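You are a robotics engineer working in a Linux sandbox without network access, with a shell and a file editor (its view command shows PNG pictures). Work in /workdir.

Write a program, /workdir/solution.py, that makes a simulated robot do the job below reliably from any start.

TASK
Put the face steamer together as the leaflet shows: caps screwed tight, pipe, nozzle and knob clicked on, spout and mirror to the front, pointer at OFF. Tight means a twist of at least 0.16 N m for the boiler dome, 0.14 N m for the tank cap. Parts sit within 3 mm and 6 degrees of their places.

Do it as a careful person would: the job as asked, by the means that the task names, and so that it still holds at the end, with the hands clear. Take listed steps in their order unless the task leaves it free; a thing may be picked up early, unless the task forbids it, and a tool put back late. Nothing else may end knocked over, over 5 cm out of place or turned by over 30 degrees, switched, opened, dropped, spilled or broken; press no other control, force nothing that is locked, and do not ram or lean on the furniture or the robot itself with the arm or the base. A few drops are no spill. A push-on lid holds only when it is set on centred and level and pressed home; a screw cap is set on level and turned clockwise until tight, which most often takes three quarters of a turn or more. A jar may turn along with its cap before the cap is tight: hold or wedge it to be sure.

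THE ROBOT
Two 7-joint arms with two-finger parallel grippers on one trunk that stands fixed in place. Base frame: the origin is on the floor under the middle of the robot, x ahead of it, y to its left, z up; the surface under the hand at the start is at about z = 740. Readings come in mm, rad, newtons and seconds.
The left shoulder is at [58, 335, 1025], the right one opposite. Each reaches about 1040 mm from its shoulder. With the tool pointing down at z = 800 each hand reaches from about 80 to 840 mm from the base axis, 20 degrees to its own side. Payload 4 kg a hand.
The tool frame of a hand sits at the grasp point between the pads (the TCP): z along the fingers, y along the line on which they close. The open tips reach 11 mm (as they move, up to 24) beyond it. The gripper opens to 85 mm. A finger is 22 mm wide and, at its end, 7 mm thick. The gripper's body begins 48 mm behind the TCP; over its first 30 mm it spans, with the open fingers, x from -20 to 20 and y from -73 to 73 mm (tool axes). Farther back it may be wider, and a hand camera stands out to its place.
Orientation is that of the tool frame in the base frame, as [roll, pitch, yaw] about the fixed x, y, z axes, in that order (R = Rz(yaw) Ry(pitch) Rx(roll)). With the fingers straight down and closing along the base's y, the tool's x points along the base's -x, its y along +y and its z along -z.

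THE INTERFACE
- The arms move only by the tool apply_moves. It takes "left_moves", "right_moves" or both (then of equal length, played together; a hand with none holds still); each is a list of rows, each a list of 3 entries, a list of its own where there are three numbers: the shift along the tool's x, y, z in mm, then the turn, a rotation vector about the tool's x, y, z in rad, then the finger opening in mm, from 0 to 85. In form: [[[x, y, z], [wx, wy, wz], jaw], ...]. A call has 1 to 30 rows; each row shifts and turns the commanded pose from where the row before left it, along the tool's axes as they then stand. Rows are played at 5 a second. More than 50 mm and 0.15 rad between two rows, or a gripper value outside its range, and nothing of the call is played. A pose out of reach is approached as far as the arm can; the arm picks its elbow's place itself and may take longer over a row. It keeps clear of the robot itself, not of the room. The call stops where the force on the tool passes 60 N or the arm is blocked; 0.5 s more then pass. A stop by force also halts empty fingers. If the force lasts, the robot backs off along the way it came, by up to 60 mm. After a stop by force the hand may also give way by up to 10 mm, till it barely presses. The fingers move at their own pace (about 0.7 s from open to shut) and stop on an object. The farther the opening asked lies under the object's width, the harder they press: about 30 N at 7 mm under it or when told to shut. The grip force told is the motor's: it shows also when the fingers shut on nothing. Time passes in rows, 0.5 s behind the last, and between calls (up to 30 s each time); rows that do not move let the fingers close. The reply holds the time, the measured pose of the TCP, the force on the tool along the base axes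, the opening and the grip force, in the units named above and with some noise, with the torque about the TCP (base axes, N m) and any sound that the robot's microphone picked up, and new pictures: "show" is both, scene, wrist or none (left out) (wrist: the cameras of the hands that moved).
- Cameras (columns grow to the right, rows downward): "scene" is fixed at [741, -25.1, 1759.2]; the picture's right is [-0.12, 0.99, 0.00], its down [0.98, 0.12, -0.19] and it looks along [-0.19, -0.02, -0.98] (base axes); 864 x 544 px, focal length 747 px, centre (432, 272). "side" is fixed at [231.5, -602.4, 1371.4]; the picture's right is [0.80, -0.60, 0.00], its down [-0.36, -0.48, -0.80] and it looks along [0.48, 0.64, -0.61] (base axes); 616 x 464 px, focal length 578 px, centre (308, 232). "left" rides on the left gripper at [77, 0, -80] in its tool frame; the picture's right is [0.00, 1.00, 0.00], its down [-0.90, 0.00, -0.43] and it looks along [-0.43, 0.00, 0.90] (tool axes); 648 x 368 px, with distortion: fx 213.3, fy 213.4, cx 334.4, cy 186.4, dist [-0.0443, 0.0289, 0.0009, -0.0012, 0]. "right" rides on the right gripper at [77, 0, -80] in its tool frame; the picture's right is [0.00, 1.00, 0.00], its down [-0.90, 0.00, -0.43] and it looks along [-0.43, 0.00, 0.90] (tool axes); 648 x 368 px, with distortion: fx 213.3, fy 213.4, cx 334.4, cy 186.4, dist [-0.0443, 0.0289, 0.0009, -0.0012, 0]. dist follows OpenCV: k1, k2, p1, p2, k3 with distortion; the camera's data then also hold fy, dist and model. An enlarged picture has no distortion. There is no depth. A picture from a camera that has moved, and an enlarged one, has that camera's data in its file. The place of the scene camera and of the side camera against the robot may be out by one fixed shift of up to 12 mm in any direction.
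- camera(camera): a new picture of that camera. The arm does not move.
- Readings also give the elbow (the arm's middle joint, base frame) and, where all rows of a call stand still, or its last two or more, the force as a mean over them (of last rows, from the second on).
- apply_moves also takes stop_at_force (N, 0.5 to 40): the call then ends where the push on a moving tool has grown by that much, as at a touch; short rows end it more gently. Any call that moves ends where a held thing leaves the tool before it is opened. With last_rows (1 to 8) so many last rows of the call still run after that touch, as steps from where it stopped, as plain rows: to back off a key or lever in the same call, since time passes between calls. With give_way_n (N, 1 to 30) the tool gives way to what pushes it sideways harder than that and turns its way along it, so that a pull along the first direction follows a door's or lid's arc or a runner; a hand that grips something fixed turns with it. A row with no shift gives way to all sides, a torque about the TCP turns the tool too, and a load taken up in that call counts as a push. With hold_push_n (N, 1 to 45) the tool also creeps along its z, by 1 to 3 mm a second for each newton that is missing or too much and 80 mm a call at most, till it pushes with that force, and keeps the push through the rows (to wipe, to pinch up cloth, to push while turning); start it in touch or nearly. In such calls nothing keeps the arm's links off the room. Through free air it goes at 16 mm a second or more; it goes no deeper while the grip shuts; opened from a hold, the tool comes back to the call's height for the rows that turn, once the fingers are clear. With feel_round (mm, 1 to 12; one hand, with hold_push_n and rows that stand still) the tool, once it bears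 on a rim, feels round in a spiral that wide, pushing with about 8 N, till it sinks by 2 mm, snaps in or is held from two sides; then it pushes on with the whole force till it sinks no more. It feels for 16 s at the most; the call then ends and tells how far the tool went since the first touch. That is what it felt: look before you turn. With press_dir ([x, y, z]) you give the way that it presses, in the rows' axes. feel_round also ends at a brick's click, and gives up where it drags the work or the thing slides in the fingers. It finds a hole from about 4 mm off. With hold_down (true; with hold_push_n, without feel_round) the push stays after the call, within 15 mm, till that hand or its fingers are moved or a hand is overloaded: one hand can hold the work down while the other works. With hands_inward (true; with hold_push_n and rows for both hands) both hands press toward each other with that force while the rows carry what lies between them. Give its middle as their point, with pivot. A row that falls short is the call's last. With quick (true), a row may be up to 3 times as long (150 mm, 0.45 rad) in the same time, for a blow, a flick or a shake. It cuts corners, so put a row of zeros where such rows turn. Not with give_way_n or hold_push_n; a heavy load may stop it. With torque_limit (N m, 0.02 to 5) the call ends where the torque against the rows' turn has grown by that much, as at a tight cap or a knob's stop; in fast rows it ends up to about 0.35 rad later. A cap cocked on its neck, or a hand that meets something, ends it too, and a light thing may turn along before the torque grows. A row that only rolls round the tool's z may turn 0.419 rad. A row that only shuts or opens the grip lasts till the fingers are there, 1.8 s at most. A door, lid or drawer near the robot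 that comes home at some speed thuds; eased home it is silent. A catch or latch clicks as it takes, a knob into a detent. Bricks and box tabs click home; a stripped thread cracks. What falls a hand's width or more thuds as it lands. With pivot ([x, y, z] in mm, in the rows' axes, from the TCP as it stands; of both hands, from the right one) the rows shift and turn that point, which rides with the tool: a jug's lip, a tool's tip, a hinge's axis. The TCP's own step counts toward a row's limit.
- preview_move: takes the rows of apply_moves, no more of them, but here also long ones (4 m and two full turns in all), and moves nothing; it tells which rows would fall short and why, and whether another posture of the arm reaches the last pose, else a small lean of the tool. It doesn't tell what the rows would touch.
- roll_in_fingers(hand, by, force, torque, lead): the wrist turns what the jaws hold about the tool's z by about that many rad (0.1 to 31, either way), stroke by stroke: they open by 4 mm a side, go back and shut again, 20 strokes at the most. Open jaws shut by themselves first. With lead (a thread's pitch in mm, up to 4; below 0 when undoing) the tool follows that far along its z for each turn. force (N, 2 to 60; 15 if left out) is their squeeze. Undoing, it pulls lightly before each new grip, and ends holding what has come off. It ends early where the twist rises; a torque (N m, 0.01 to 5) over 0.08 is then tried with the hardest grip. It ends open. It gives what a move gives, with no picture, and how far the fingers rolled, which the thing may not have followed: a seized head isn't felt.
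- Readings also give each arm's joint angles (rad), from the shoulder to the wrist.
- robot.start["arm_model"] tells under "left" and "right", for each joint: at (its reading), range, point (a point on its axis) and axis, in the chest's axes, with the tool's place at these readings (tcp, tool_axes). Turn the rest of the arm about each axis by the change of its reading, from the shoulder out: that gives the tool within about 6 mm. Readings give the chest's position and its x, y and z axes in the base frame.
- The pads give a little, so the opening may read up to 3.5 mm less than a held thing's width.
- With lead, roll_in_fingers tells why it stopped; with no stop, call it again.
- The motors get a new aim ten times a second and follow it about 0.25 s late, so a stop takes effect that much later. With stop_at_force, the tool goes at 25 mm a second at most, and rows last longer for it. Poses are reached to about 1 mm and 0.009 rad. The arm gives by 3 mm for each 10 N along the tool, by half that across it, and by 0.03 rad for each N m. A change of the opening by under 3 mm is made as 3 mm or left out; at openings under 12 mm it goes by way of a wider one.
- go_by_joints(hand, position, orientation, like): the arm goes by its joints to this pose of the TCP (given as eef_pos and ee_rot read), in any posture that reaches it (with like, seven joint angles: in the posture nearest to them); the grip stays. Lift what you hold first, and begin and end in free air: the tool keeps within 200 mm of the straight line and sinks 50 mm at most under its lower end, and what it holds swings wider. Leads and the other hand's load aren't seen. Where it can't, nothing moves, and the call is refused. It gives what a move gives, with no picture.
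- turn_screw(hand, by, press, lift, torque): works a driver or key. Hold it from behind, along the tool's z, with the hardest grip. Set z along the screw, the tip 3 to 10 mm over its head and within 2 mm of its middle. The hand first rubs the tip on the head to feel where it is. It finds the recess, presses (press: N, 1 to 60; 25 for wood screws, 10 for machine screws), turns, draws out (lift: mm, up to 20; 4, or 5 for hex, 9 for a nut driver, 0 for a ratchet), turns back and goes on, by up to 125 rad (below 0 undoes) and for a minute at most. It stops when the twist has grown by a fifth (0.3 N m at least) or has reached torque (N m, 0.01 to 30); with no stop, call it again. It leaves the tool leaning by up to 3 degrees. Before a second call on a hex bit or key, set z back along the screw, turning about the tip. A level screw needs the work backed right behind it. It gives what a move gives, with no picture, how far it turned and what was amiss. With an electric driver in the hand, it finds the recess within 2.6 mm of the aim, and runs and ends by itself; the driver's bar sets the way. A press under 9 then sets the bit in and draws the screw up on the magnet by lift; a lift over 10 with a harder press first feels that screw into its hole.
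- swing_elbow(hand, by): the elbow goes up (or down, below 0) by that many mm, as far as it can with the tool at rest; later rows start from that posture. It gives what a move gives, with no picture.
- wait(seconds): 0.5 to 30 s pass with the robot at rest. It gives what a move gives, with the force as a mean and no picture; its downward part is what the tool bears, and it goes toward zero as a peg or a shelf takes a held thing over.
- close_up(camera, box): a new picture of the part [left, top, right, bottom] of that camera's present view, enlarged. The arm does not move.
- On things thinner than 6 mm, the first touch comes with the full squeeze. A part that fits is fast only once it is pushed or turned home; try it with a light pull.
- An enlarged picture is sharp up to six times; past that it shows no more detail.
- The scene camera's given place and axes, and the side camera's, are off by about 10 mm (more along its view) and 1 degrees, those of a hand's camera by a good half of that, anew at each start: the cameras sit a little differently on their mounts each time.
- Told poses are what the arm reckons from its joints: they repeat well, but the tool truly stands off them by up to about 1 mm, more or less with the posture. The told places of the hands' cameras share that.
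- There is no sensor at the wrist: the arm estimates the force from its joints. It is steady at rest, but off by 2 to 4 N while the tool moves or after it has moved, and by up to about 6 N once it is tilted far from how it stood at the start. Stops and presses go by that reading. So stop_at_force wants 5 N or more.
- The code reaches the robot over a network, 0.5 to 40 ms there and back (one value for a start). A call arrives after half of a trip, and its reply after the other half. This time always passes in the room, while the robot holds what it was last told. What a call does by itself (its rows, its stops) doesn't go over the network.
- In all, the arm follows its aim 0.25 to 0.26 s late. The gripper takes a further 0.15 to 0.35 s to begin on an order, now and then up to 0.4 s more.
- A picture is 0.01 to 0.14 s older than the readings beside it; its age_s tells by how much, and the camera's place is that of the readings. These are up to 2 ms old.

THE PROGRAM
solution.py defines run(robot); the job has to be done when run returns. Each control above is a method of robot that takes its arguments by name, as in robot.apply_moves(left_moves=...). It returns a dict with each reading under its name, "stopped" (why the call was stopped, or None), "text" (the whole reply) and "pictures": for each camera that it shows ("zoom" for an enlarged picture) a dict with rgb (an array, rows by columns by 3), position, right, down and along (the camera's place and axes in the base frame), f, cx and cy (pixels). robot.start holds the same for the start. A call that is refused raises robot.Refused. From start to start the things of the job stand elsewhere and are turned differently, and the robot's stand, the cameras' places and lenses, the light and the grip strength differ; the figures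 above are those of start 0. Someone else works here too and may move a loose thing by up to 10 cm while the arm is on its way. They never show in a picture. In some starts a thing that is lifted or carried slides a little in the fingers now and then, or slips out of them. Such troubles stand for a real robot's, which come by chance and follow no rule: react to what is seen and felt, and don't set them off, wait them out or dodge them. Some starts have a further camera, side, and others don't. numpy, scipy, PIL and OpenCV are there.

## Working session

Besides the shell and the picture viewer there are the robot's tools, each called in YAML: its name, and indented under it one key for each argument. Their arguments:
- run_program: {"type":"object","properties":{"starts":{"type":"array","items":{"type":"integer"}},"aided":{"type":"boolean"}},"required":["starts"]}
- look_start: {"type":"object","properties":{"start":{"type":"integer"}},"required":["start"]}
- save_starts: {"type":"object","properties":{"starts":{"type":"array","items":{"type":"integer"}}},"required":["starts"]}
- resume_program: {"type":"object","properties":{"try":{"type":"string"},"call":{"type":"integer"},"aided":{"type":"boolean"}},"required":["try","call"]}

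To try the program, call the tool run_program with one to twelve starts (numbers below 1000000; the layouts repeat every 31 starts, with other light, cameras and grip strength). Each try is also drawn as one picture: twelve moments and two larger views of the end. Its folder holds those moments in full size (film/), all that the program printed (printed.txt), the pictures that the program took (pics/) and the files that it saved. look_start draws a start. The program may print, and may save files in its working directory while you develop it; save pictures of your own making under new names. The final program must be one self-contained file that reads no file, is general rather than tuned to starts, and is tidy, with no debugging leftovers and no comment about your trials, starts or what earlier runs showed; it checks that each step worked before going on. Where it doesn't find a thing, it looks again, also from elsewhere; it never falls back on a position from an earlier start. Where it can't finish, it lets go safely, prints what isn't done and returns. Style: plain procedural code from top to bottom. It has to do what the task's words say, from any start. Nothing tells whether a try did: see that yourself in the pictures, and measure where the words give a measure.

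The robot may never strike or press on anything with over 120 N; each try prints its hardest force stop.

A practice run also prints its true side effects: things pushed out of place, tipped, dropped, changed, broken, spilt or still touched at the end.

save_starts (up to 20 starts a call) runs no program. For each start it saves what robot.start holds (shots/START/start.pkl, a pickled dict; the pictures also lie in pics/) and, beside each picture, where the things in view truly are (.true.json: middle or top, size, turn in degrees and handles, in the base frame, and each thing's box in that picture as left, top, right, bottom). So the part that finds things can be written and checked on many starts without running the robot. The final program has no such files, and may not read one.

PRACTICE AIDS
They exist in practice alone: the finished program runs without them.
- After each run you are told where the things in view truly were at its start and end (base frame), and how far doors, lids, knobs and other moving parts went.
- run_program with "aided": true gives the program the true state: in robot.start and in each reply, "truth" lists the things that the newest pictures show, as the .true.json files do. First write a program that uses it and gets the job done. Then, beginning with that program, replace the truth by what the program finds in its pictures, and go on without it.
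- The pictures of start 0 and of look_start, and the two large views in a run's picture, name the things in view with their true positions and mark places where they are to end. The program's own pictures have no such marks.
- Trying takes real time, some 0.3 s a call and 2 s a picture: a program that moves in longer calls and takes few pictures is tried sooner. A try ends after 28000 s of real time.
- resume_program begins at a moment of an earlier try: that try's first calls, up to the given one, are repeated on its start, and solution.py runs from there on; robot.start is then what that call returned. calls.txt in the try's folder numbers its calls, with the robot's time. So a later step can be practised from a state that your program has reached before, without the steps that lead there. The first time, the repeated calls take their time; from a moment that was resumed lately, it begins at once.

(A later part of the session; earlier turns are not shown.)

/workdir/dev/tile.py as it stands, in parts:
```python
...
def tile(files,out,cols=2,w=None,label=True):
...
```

```bash
cd /workdir; ls; ls dev; cat dev/xlib.py; cat dev/ba.py
```

```text
dev
pics
runs
shots
solution.py
start0
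ba.py
he0.pkl
leaf_a.png
leaf_b.png
leaf_c.png
leaf_d.png
leaf_e.png
leaf_f.png
leaflet.png
mosaic.py
show.py
t1.png
t2.png
t3.png
tile.py
xlib.py
import numpy as np, pickle, cv2, time
from scipy.spatial.transform import Rotation as Rot
DOWN=np.diag([-1.,1,-1])
S={}
def Rz(a): return Rot.from_euler('z',a,degrees=True).as_matrix()
def Ry(a): return Rot.from_euler('y',a,degrees=True).as_matrix()
def Rx(a): return Rot.from_euler('x',a,degrees=True).as_matrix()
def tool(yaw=0,lean=0,roll=0): return Rz(yaw)@Ry(-lean)@Rx(roll)@DOWN
def init(robot):
    S['robot']=robot; S['r']=dict(robot.start); S['log']=[]; S['jaw']={h:min(85,robot.start[h+'_grip_width']) for h in('left','right')}
def note(r):
    S['r'].update(r); return r
def pose(h):
    r=S['r']; return np.array(r[h+'_eef_pos'],float), Rot.from_euler('xyz',r[h+'_ee_rot']).as_matrix()
def rows_to(p,R,p1,R1,jaw,step=40,turn=0.14):
    rv=Rot.from_matrix(R.T@R1).as_rotvec()
    n=max(1,int(np.ceil(max(np.linalg.norm(p1-p)/step,np.linalg.norm(rv)/turn))))
    rows=[]; dR=Rot.from_rotvec(rv/n).as_matrix()
    for k in range(n):
        rows.append([(R.T@(p1-p)/n).tolist(),(rv/n).tolist(),float(jaw)]); R=R@dR
    return rows
def brief(h):
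    r=S['r']; p,R=pose(h)
    return f"t={r['time']} p={p} rot={r[h+'_ee_rot']} F={r[h+'_wrist_force']} T={r[h+'_wrist_torque']} w={r[h+'_grip_width']} gf={r[h+'_grip_force']} q={r[h+'_joint angles']} stop={r['stopped']}"
def move(h,p1,R1=None,jaw=None,step=40,say=True,**kw):
    p,R=pose(h); p1=np.array(p1,float)
    if R1 is None: R1=R
    if jaw is not None: S['jaw'][h]=jaw
    rows=rows_to(p,R,p1,R1,S['jaw'][h],step)
    for i in range(0,len(rows),30):
        r=note(S['robot'].apply_moves(**{h+'_moves':rows[i:i+30]},**kw))
    p,R=pose(h)
    if say: print(h,'err',np.round(p-p1,1),np.round(Rot.from_matrix(R@R1.T).as_rotvec(),3),brief(h))
    return r
def proj(c,P):
    d=np.atleast_2d(P)-c['position']
    x=d@c['right']; y=d@c['down']; z=d@c['along']
    return np.c_[c['cx']+c['f']*x/z,c['cy']+c['f']*y/z]
def cam_now(h):
    p,R=pose(h)
    a=np.array([-0.43,0,0.903]); a/=np.linalg.norm(a); r=np.array([0,1.,0]); d=np.cross(a,r)
    return dict(position=p+R@[77,0,-80],right=R@r,down=R@d,along=R@a,f=213.3,cx=334.4,cy=186.4)
def zoom(h,P,rad,tag=''):
    c=cam_now(h); P=np.array(P,float); u,v=proj(c,P)[0]
    z=(P-c['position'])@c['along']; hh=min(183,max(30,213*rad/z)); ww=min(323,hh*648/368)
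    u=np.clip(u,ww,648-ww); v=np.clip(v,hh,368-hh)
    box=[int(u-ww),int(v-hh),int(u+ww),int(v+hh)]
    r=S['robot'].close_up(camera=h,box=box)
    pic=r['pictures']['zoom']
    S['log'].append(dict(tag=tag,hand=h,pic=pic,pose=pose(h),box=box,r={k:v for k,v in r.items() if k!='pictures'}))
    return pic
def save(): pickle.dump(S['log'],open('log.pkl','wb'))
def tip(w): return 11+np.sqrt(57.15**2-(w/2-4.9)**2)-43.0
def truth(robot_start): return {t['name'].split()[-1]:t for t in robot_start['truth']}
def jaw(h,w,n=1):
    S['jaw'][h]=w
    return note(S['robot'].apply_moves(**{h+'_moves':[[[0,0,0],[0,0,0],w]]*n}))
def short(h):
    r=S['r']; p,R=pose(h)
    extra=[l for l in r['text'].split('\n') if not l.startswith(('left_','right_','chest','time'))]
    return f"p={p} F={r[h+'_wrist_force']} T={r[h+'_wrist_torque']} w={r[h+'_grip_width']} gf={r[h+'_grip_force']} q7={r[h+'_joint angles'][6]} {extra}"
# name: hand, width, grip depth, seat xy, entry z, squeeze, pick yaw, place yaw
PLAN={'tank':('right',52,40,(55,22),792,7,0,0),'cup':('left',42,16,(-52,15),804,7,0,0),
'cartridge':('right',31,9.5,(55,22),862,7,0,0),'ring':('left',51,8.5,(-52,15),826,6,0,0),
'basket':('left',42,10,(-52,15),826,7,0,0),'chunk':('left',24,10,(-52,15),837,2,0,0),
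'cap':('right',45,20,(55,22),873,7,0,0),'dome':('left',60,45,(-52,15),850,7,60,60),
'knob':('right',28,14,(-58,-50),804,10,25,-25),'vial':('right',20,21,(0,-46),792,7,0,0),'pack':('right',46,20,(60,-46),792,7,0,0),
'pipe':('left',40,38,(-52,15),872,10,0,0),'head':('left',42,40,(-52,15),912,10,-25,7),'mirror':('right',10,35,(2,60),792,7,-90,-90)}
def pick(name,T):
    h,w,depth,xy,ze,sq,y0,y1=PLAN[name]
    t=T[name]; c=np.array(t['centre']); top=t['foot_top_z'][1]; foot=t['foot_top_z'][0]
    yaw=t['yaw']+90+y0 if name in('tank','pack','mirror') else y0
    if name=='head': c=c+Rz(t['yaw'])@[0,10,0]
    R=tool(yaw); z=top-depth+tip(w); print('==',name)
    move(h,[c[0],c[1],980],R,jaw=min(85,w+24),say=False)
    move(h,[c[0],c[1],z+30],R,say=False); move(h,[c[0],c[1],z],R,step=15,say=False)
    jaw(h,w-sq); p,R=pose(h); print(' grip',short(h))
    held=R.T@(np.array([c[0],c[1],foot])-p)
    move(h,[c[0],c[1],z+40],R,step=15,say=False)
    move(h,[c[0],c[1],max(940,ze+30+z-foot)],R,say=False)
    return held
def hover(name,held,off=(0,0)):
    h,w,depth,xy,ze,sq,y0,y1=PLAN[name]
    R=tool(y1-1); P=np.array([641.2,15.5,0])+Rz(-91)@[xy[0],xy[1],ze]+[off[0],off[1],0]
    q=P-R@held
    move(h,[q[0],q[1],pose(h)[0][2]],R,say=False); move(h,q+[0,0,8],R,say=False); move(h,q+[0,0,6],R,say=False)
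    zoom(h,P,55,name+' over')
    return P,R
def foot(h,held): p,R=pose(h); return np.round(p+R@held,1)
def leave(name):
    h,w=PLAN[name][:2]; jaw(h,min(85,w+14)); p,R=pose(h)
    move(h,p+[0,0,60],R,say=False); zoom(h,p-[0,0,25],50,name+' left')
    move(h,[p[0],p[1],max(p[2]+60,960)],R,say=False); move(h,[520,(1 if h=='left' else -1)*260,1000],tool(0),say=False)
import pickle, numpy as np, cv2, sys
from scipy.optimize import least_squares
from scipy.spatial.transform import Rotation as Rot
np.set_printoptions(precision=2,suppress=True,linewidth=160)
L=pickle.load(open('runs/005_start0/log.pkl','rb'))
names=['tx','ty','tw','th','bx','by','bw','bh','mx','my','mw','mh','vx','vy','vr','cx','cy','cro','cri','cz','z']
g0=np.array([55,22,54,54,60,-46,48,20,2,60,10,7,0,-46,11,-52,15,26,22,14,790.])
def rect(x,y,w,h,n):
    t=np.linspace(-.4,.4,n); P=[];N=[]
    for s in(-1,1):
        P+= [[x+a*w,y+s*h/2,0] for a in t]; N+=[[0,s,0]]*n
        P+= [[x+s*w/2,y+a*h,0] for a in t]; N+=[[s,0,0]]*n
    return np.array(P,float),np.array(N,float)
def circ(x,y,r,z,n):
    a=np.arange(n)*2*np.pi/n; N=np.c_[np.cos(a),np.sin(a),0*a]; return N*r+[x,y,z],N
def model(g):
    parts=[rect(*g[0:4],12),rect(*g[4:8],8),rect(*g[8:12],3),circ(*g[12:15],0,24),circ(g[15],g[16],g[17],g[19],40),circ(g[15],g[16],g[18],g[19],40)]
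    P=np.vstack([p for p,n in parts]);N=np.vstack([n for p,n in parts]); k=np.concatenate([[i]*len(p) for i,(p,n) in enumerate(parts)])
    R=Rot.from_euler('z',-91,degrees=True).as_matrix()
    return P@R.T+[642,15,g[20]],N@R.T,k
def cam(l,he,dv):
    c=l['pic']; p,R=l['pose']; Rc=np.c_[c['right'],c['down'],c['along']]; u,_,vt=np.linalg.svd(Rc); Rc=u@vt
    Rc=Rot.from_rotvec(dv[3:]*1e-3).as_matrix()@Rot.from_rotvec(R@he[3:]*1e-3).as_matrix()@Rc
    return c['position']+R@he[:3]+dv[:3],Rc
def proj(l,C,P):
    d=(P-C[0])@C[1]; c=l['pic']; return d[:,:2]/d[:,2:]*c['f']+[c['cx'],c['cy']]+OFF
OFF=np.array([0,0.])
def unpack(x): return x[:21],{'left':x[21:27],'right':x[27:33]},x[33:].reshape(-1,6)
x=np.r_[g0,np.zeros(12+6*len(L))]
for rng in (22,12,6,3,2.5):
    g,he,dv=unpack(x); P,N,k=model(g); obs=[]
    for i,l in enumerate(L):
        C=cam(l,he[l['hand']],dv[i]); uv=proj(l,C,P); T=np.cross([0,0,1],N); t=proj(l,C,P+.1*T)-uv; t/=np.linalg.norm(t,axis=1)[:,None]
        n=np.c_[t[:,1],-t[:,0]]; n*=np.sign(((proj(l,C,P+.1*N)-uv)*n).sum(1))[:,None]
        s=np.arange(-rng-1,rng+1.01,.25); q=(uv[:,None]+s[None,:,None]*n[:,None]).astype(np.float32)
        im=cv2.GaussianBlur(l['pic']['rgb'].astype(np.float32),(0,0),.7)
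        pr=cv2.remap(im,q[...,0],q[...,1],cv2.INTER_CUBIC)
        gr=(pr[:,4:]-pr[:,:-4]); gr=np.where((k==4)[:,None],gr[...,2],np.where((k==5)[:,None],gr[...,0],gr.mean(2)))
        j=gr.argmax(1); m=gr.max(1); ok=(m>12)&(j>0)&(j<gr.shape[1]-1)&(uv>5).all(1)&(uv<[643,363]).all(1)
        if rng>7: ok&=(k<2)|(k==3)
        ok&=~((k==4)&(((C[0]-P)*N).sum(1)>0))
        jj=np.clip(j,1,gr.shape[1]-2); a,b,c=[gr[np.arange(len(j)),jj+d] for d in(-1,0,1)]
        d=s[2:-2][jj]+.25*.5*(a-c)/np.minimum(a-2*b+c,-1e-6)
        obs.append((ok,uv+d[:,None]*n,n))
    def res(x):
        g,he,dv=unpack(x); P,N,k=model(g); o=[]
        for i,l in enumerate(L):
            ok,q,n=obs[i]; o.append(((proj(l,cam(l,he[l['hand']],dv[i]),P[ok])-q[ok])*n[ok]).sum(1))
        return np.concatenate(o+[(dv/[.5,.5,.5,2,2,2]).ravel()*.5,(g-g0)*.01,x[21:33]*.01])
    r=least_squares(res,x,loss='soft_l1',f_scale=.3,max_nfev=12); x=r.x
    print(rng,np.median(abs(r.fun)))
g,he,dv=unpack(x); print(dict(zip(names,g.round(2).tolist()))); print(he); print(dv)
for l in L[:3]+L[12:15]:
    p,R=l['pose']; c=l['pic']; print(R.T@(c['position']-p),R.T@c['along']*1000,R.T@c['right']*1000,c['f'],c['cx'],c['cy'],l['box'])
pickle.dump(he,open('dev/he0.pkl','wb'))
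```

```bash
cd /workdir; cat solution.py | sed -n 150,400p; cat dev/tile.py; cat dev/show.py; cat shots/0/pics/*scene.true.json | head -c 6000
```

```text
import sys, cv2, numpy as np
def tile(files,out,cols=2,w=None,label=True):
    ims=[cv2.imread(f) if isinstance(f,str) else f for f in files]
    if w: ims=[cv2.resize(i,(w,int(i.shape[0]*w/i.shape[1])),interpolation=cv2.INTER_AREA if w<i.shape[1] else cv2.INTER_CUBIC) for i in ims]
    H=max(i.shape[0] for i in ims); W=max(i.shape[1] for i in ims)
    rows=(len(ims)+cols-1)//cols
    o=np.zeros((rows*H,cols*W,3),np.uint8)
    for k,i in enumerate(ims):
        i=i.copy()
        if label and isinstance(files[k],str): cv2.putText(i,files[k].split('/')[-1][:-4],(3,14),0,0.5,(0,0,255),1)
        o[k//cols*H:k//cols*H+i.shape[0],k%cols*W:k%cols*W+i.shape[1]]=i
    cv2.imwrite(out,o)
if __name__=='__main__':
    tile(sys.argv[4:],sys.argv[1],int(sys.argv[2]),int(sys.argv[3]))
import sys,pickle,cv2,glob; sys.path.insert(0,'dev')
from tile import tile
L=pickle.load(open(sys.argv[1]+'/log.pkl','rb'))
ims=[]
for l in L:
    i=l['pic']['rgb'][:,100:548,::-1].copy(); cv2.putText(i,l['tag'],(3,14),0,.6,(0,0,255),2); ims.append(i)
tile(ims,'dev/t1.png',int(sys.argv[2]),int(sys.argv[3]))
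{"time_s": 0.0, "things": [{"name": "steamer housing", "centre": [642.0, 15.0, 772.0], "size": [210.0, 150.0, 64.0], "yaw": -91.0, "tilt": 0, "foot_top_z": [740.0, 804.0], "box": [402, 277, 575, 411]}, {"name": "boiler cup", "centre": [521.0, 212.0, 772.0], "size": [42.0, 42.0, 56.0], "yaw": -88.0, "tilt": 0, "foot_top_z": [744.0, 800.0], "box": [625, 252, 667, 290]}, {"name": "sealing ring", "centre": [711.0, 345.0, 755.0], "size": [51.0, 51.0, 9.0], "yaw": -88.0, "tilt": 0, "foot_top_z": [751.0, 760.0], "box": [714, 408, 756, 449]}, {"name": "herb basket", "centre": [716.0, 220.0, 759.0], "size": [42.0, 42.0, 31.0], "yaw": -88.0, "tilt": 0, "foot_top_z": [744.0, 775.0], "box": [623, 404, 658, 437]}, {"name": "cucumber chunk", "centre": [668.0, 278.0, 764.0], "size": [24.0, 24.0, 40.0], "yaw": -88.0, "tilt": 0, "foot_top_z": [744.0, 784.0], "box": [673, 379, 701, 399]}, {"name": "water tank", "centre": [520.0, -301.0, 790.0], "size": [52.0, 52.0, 92.0], "yaw": -91.0, "tilt": 0, "foot_top_z": [744.0, 836.0], "box": [234, 195, 292, 251]}, {"name": "filter cartridge", "centre": [622.0, -182.0, 779.0], "size": [31.0, 31.0, 71.0], "yaw": -91.0, "tilt": 0, "foot_top_z": [744.0, 815.0], "box": [325, 294, 352, 321]}, {"name": "battery pack", "centre": [620.0, -302.0, 772.0], "size": [46.0, 18.0, 56.0], "yaw": -91.0, "tilt": 0, "foot_top_z": [744.0, 800.0], "box": [230, 286, 275, 310]}, {"name": "scent vial", "centre": [571.0, -242.0, 768.0], "size": [20.0, 20.0, 48.0], "yaw": -91.0, "tilt": 0, "foot_top_z": [744.0, 792.0], "box": [295, 260, 314, 279]}, {"name": "stem mirror", "centre": [717.0, -309.0, 821.0], "size": [58.0, 10.0, 154.0], "yaw": -91.0, "tilt": 1, "foot_top_z": [744.0, 898.0], "box": [187, 359, 242, 374]}, {"name": "boiler dome", "centre": [521.0, 337.0, 783.0],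 "size": [60.0, 60.0, 79.0], "yaw": -88.0, "tilt": 0, "foot_top_z": [744.0, 823.0], "box": [711, 256, 773, 308]}, {"name": "steam pipe", "centre": [616.0, 211.0, 771.0], "size": [40.0, 40.0, 54.0], "yaw": -88.0, "tilt": 0, "foot_top_z": [744.0, 798.0], "box": [619, 326, 657, 359]}, {"name": "nozzle head", "centre": [617.0, 347.0, 769.0], "size": [42.0, 62.0, 50.0], "yaw": -123.0, "tilt": 0, "foot_top_z": [744.0, 794.0], "box": [716, 333, 768, 379]}, {"name": "tank cap", "centre": [522.0, -181.0, 758.0], "size": [45.0, 45.0, 28.0], "yaw": -91.0, "tilt": 0, "foot_top_z": [744.0, 772.0], "box": [337, 222, 372, 258]}, {"name": "timer knob", "centre": [717.0, -179.0, 753.0], "size": [28.0, 28.0, 18.0], "yaw": -41.0, "tilt": 0, "foot_top_z": [744.0, 762.0], "box": [325, 372, 347, 394]}, {"name": "blue boiler tray", "centre": [618.0, 276.0, 746.0], "size": [240.0, 290.0, 12.0], "yaw": -88.0, "tilt": 0, "foot_top_z": [740.0, 752.0], "box": [589, 240, 776, 471]}]}
```

View /workdir/start0/pics/000_scene.png

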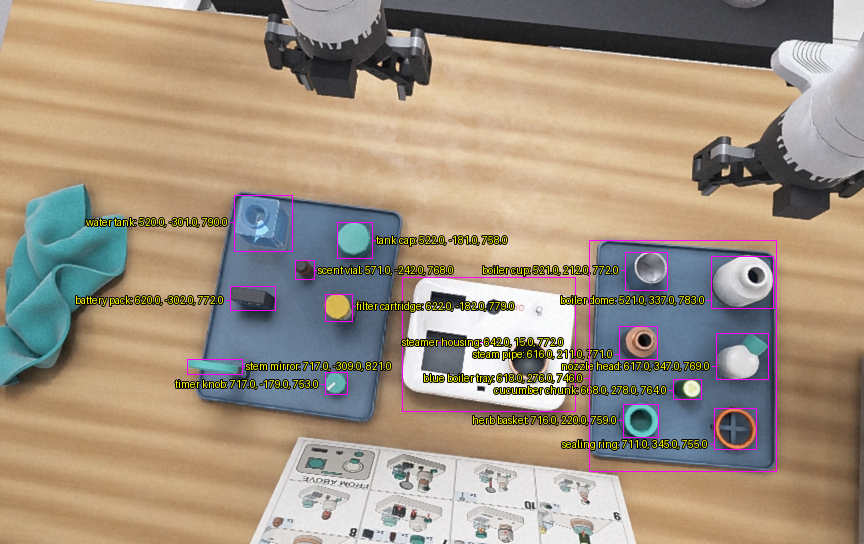

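View /workdir/dev/leaflet.png

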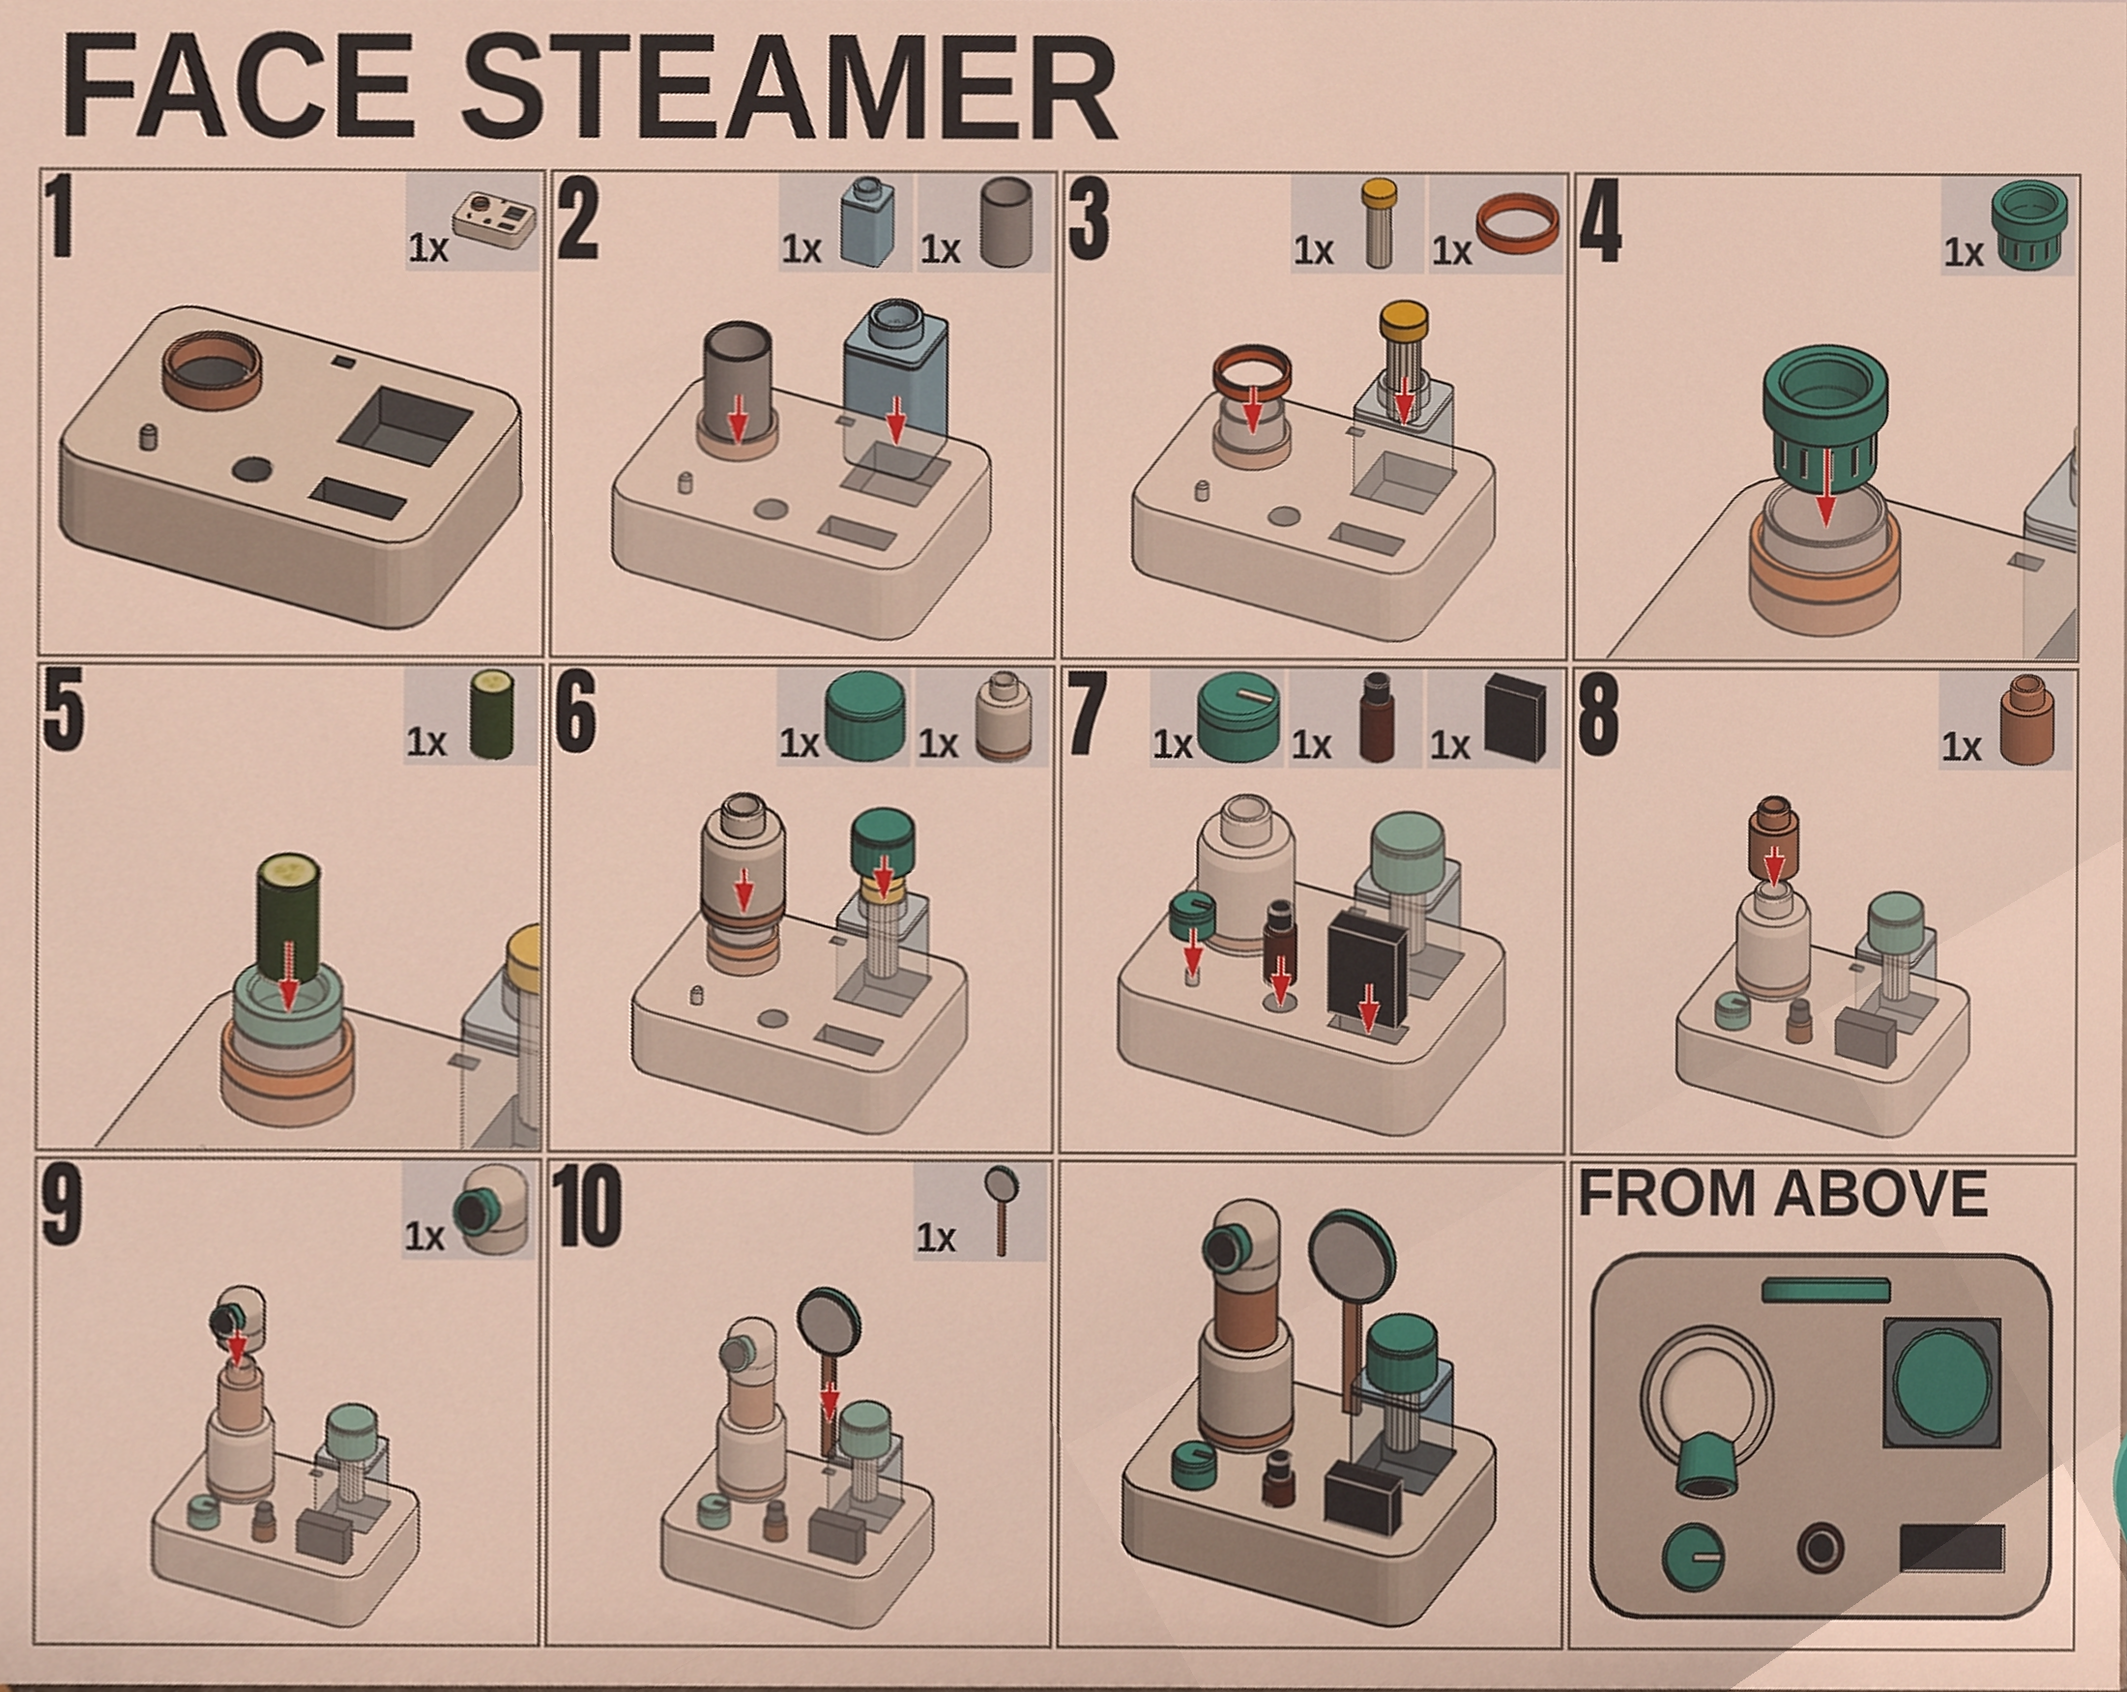

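```bash
cd /workdir; tail -n 75 solution.py; python3 -c "
import pickle
L=pickle.load(open('runs/009_start1/log.pkl','rb'))
for i,l in enumerate(L): print(i,l['tag'],l['hand'],l['box'],None if l['pose'] is None else l['pose'][0], l['pic']['rgb'].shape, round(l['pic']['f']))
"
```

```text
    if name=='head': c=c+Rz(t['yaw'])@[0,10,0]
    R=tool(yaw); z=top-depth+tip(w); print('==',name)
    move(h,[c[0],c[1],980],R,jaw=min(85,w+24),say=False)
    move(h,[c[0],c[1],z+30],R,say=False); move(h,[c[0],c[1],z],R,step=15,say=False)
    jaw(h,w-sq); p,R=pose(h); print(' grip',short(h))
    held=R.T@(np.array([c[0],c[1],foot])-p)
    move(h,[c[0],c[1],z+40],R,step=15,say=False)
    move(h,[c[0],c[1],max(940,ze+30+z-foot)],R,say=False)
    return held
def hover(name,held,off=(0,0)):
    h,w,depth,xy,ze,sq,y0,y1=PLAN[name]
    R=tool(y1-1); P=np.array([641.2,15.5,0])+Rz(-91)@[xy[0],xy[1],ze]+[off[0],off[1],0]
    q=P-R@held
    move(h,[q[0],q[1],pose(h)[0][2]],R,say=False); move(h,q+[0,0,8],R,say=False); move(h,q+[0,0,6],R,say=False)
    zoom(h,P,55,name+' over')
    return P,R
def foot(h,held): p,R=pose(h); return np.round(p+R@held,1)
def leave(name):
    h,w=PLAN[name][:2]; jaw(h,min(85,w+14)); p,R=pose(h)
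    move(h,p+[0,0,60],R,say=False); zoom(h,p-[0,0,25],50,name+' left')
    move(h,[p[0],p[1],max(p[2]+60,960)],R,say=False); move(h,[520,(1 if h=='left' else -1)*260,1000],tool(0),say=False)
SURV={'left':[('cup',42,16,0),('ring',51,4.5,45),('basket',42,10,0),('chunk',24,10,0),('dome',60,45,0),('pipe',40,38,0),('head',42,40,-25)],
'right':[('tank',52,40,0),('cartridge',31,9.5,0),('pack',46,20,0),('vial',20,21,0),('cap',45,20,0),('knob',28,14,0),('mirror',58,36,0)]}
KN={}
def watch(tag,held=None):
    for t in S['r'].get('truth',[]):
        n=t['name'].split()[-1]
        if 'tray' in t['name']: n=t['name']
        if n in KN and n!=held and np.linalg.norm(np.array(t['centre'])-KN[n]['centre'])>4: print('  MOVED',tag,n,KN[n]['centre'],t['centre'],KN[n].get('yaw'),t.get('yaw'),t.get('tilt'),S['r']['time'])
        KN[n]=t
def shot(h,P,rad,tag,held=None):
    zoom(h,P,rad,tag); l=S['log'][-1]; S['r']['truth']=l['r']['truth']; watch(tag,held); l['r']={'truth':dict(KN),'w':S['r'][h+'_grip_width']}
def rel(h,n,tag):
    watch(tag,n); p,R=pose(h); t=KN[n]
    return f"{tag}:{np.round(R.T@(np.array(t['centre'])-p)).astype(int).tolist()} t{t.get('tilt')} w{S['r'][h+'_grip_width']} {[l for l in S['r']['text'].split(chr(10)) if 'heard' in l or 'stopped' in l or 'reach' in l] or ''}"
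def settle(): note(S['robot'].wait(seconds=0.5))
def run(robot):
    init(robot); watch('start')
    note(robot.apply_moves(left_moves=[[[0,0,0],[0,0,0],85]]))
    move('right',[400,-330,1000],tool(-10),say=False); move('left',[400,330,1000],tool(10),say=False)
    r=note(robot.camera(camera='scene')); watch('scene'); S['log'].append(dict(tag='scene',pic=r['pictures']['scene'],r={'truth':dict(KN)}))
    H=np.array(KN['housing']['centre']); H[2]=792
    for h,sg in (('left',1),('right',-1)):
        for yaw,lean,z,dx,dy in [(0,0,980,-50,50),(0,25,890,-30,0),(90,0,900,-30,30),(170,0,900,-50,0)]:
            move(h,[H[0]+dx,H[1]+sg*dy,z],tool(sg*yaw,lean),say=False); settle()
            shot(h,H,100,'housing')
        c=np.array(KN['chunk' if h=='left' else 'vial']['centre']); c[0]=KN['pipe' if h=='left' else 'pack']['centre'][0]
        move(h,[c[0]-20,c[1],1000],tool(0,5),say=False); settle(); shot(h,c,170,'overview')
        for name,w,depth,dy in SURV[h]:
            lean=0 if name in('cap','dome','ring','tank') else 10
            if name=='ring' and KN[name]['centre'][0]>750: lean=8
            for k in range(3):
                t=KN[name]; c=np.array(t['centre']); top=t['foot_top_z'][1]; ft=t['foot_top_z'][0]
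                yaw=t['yaw']+90+dy if name in('tank','pack','mirror') else t['yaw']+123+dy if name=='head' else dy
                if name=='head': c=c+Rz(t['yaw'])@[0,10,0]
                R=tool(yaw,lean); g=np.array([c[0],c[1],top-depth])-R[:,2]*tip(6 if name=='ring' else w)
                if name=='ring': g=g+R[:,1]*23.5
                op=18 if name=='ring' else min(85,w+24)
                move(h,[g[0]-20,g[1],940],R,jaw=op,say=False); watch(name+' way')
                move(h,[g[0]-10,g[1],top+50],R,say=False); settle(); shot(h,c,(top-ft)/2+30,name+' hover')
                if np.linalg.norm(np.array(KN[name]['centre'])-t['centre'])<3: break
            if t.get('tilt',0)>10: continue
            move(h,g+[0,0,25],R,say=False); watch(name+' near'); move(h,g,R,step=15,say=False); watch(name+' down')
            jaw(h,0 if name=='ring' else w-8); o=[rel(h,name,'grip')]
            move(h,g+[0,0,35],R,step=15,say=False); o.append(rel(h,name,'lift'))
            move(h,[g[0]-30,g[1],g[2]+130],R,say=False); o.append(rel(h,name,'up'))
            q=np.array([H[0]-20,H[1]+sg*50,g[2]+90]); move(h,q+[0,0,40],R,say=False); move(h,q,R,say=False); settle(); o.append(rel(h,name,'carry'))
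            shot(h,q+(c-g),(top-ft)/2+30,name+' held',name); o.append(rel(h,name,'shot'))
            move(h,q+[0,0,40],R,say=False); move(h,[g[0]-30,g[1],g[2]+130],R,say=False); move(h,g+[0,0,30],R,say=False); o.append(rel(h,name,'back'))
            move(h,g,R,step=6,say=False,stop_at_force=10); jaw(h,op); watch('put',name)
            move(h,g+[0,0,40],R,say=False); move(h,[g[0]-20,g[1],940],R,say=False); watch('left '+name)
            print(name,S['r']['time'],' '.join(o))
        move(h,[400,sg*330,1000],tool(sg*10),say=False)
    save()
    print('\n'*1+' '*1500)Traceback (most recent call last):
  File "<string>", line 4, in <module>
    for i,l in enumerate(L): print(i,l['tag'],l['hand'],l['box'],None if l['pose'] is None else l['pose'][0], l['pic']['rgb'].shape, round(l['pic']['f']))
                                              ~^^^^^^^^
KeyError: 'hand'
```

```bash
cd /workdir; cat > dev/show2.py <<'E'
import sys,pickle,cv2,glob; sys.path.insert(0,'dev')
from tile import tile
# run_glob tagsubstr cols width
ims=[]
for d in sorted(glob.glob(sys.argv[1])):
    L=pickle.load(open(d+'/log.pkl','rb'))
    for k,l in enumerate(L):
        if any(s in l['tag'] for s in sys.argv[2].split(',')):
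            i=l['pic']['rgb'][:,:,::-1].copy(); cv2.putText(i,d[-7:]+' %d '%k+l['tag'],(3,14),0,.6,(0,0,255),2); ims.append(i)
tile(ims,'dev/t1.png',int(sys.argv[3]),int(sys.argv[4]))
E
python3 dev/show2.py 'runs/009_start[1-6]' overview 3 600
```

```text
(no output)
```

View /workdir/dev/t1.png

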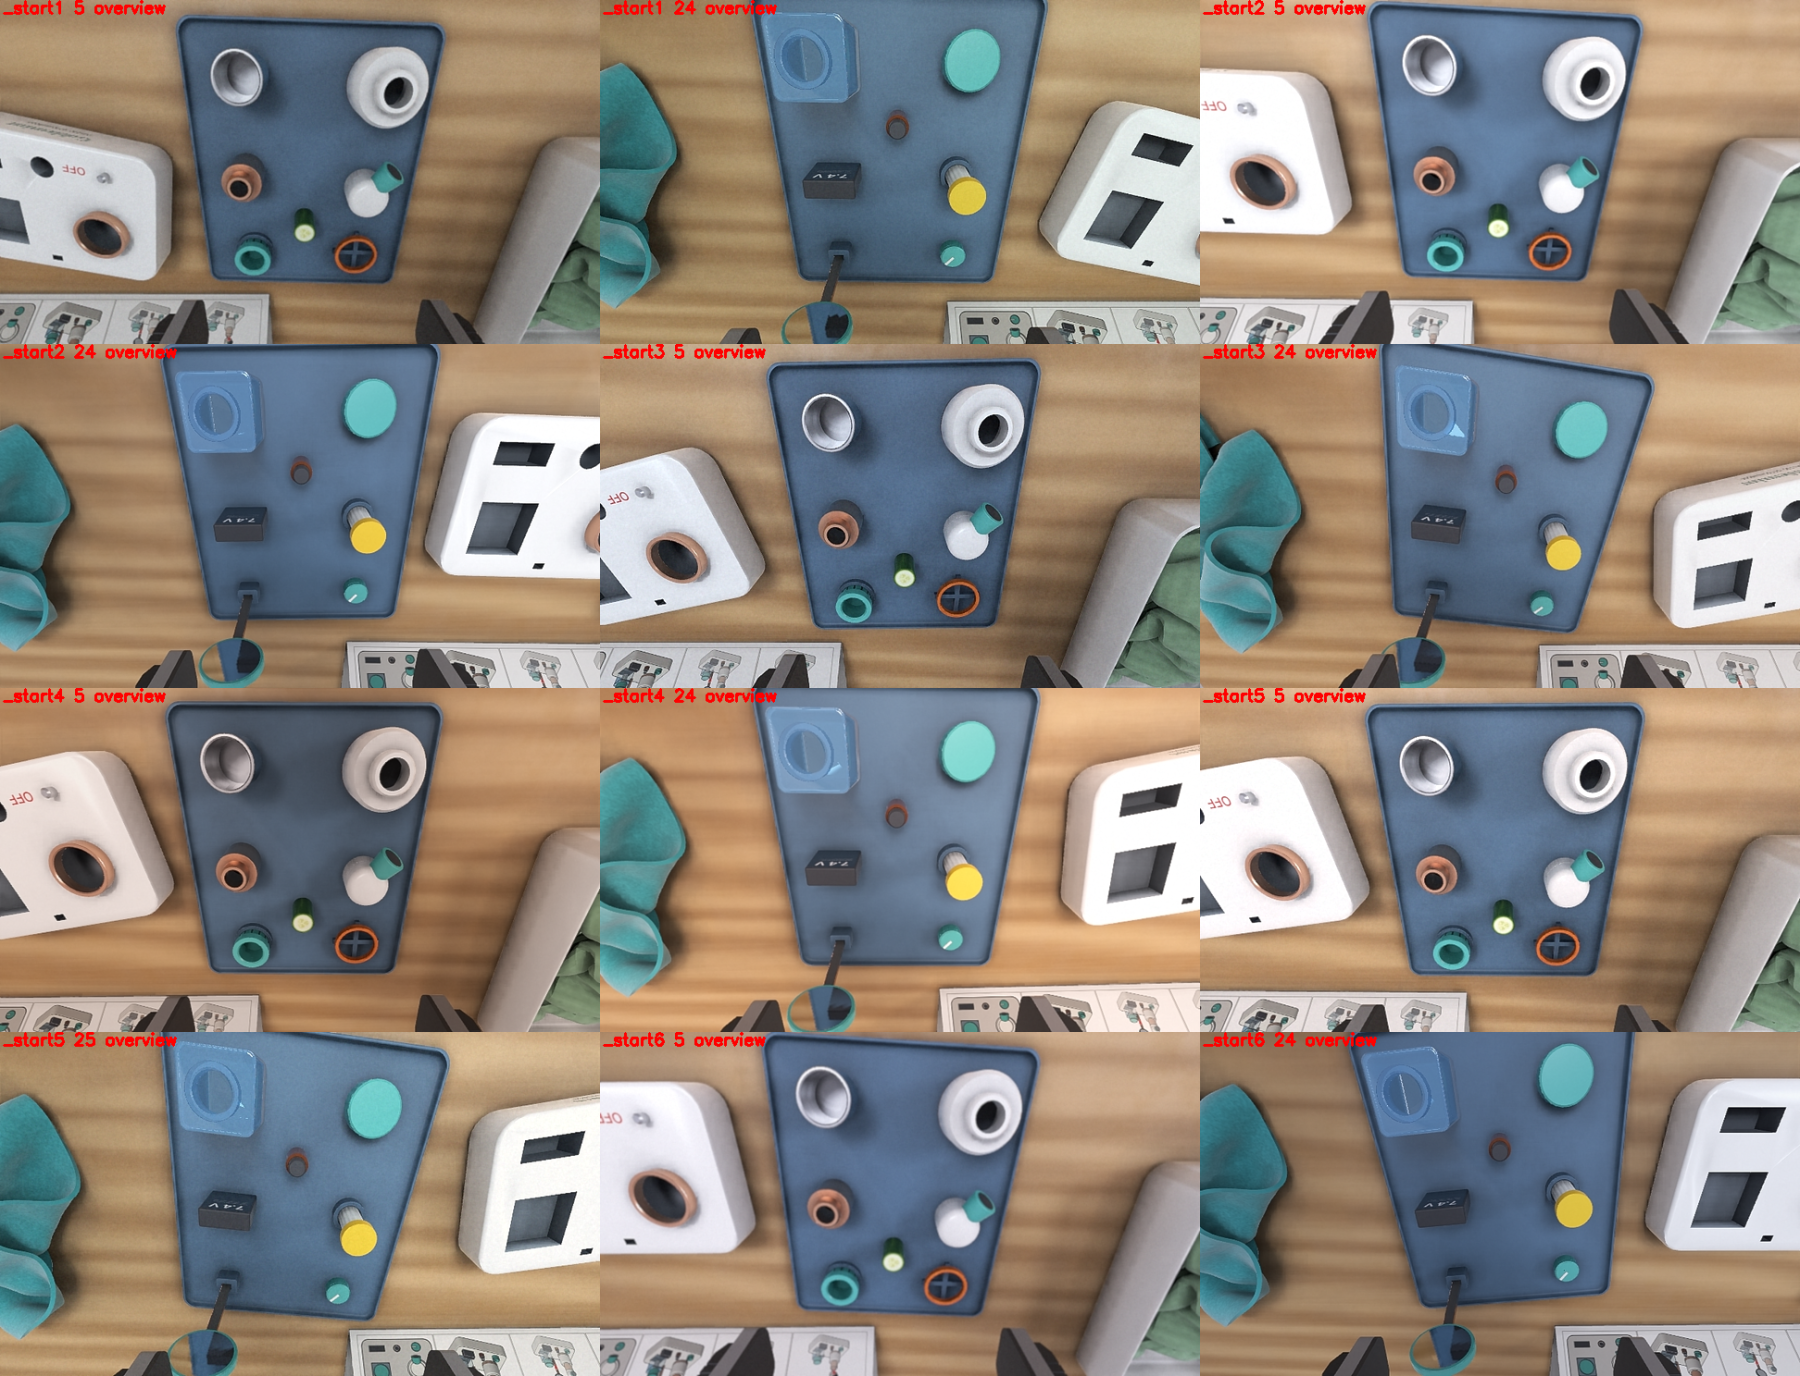

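```bash
cd /workdir; python3 dev/show2.py 'runs/009_start3' hover,held 4 500; cp dev/t1.png dev/t2.png;  python3 dev/show2.py 'runs/009_start3' housing 4 500
```

```text
(no output)
```

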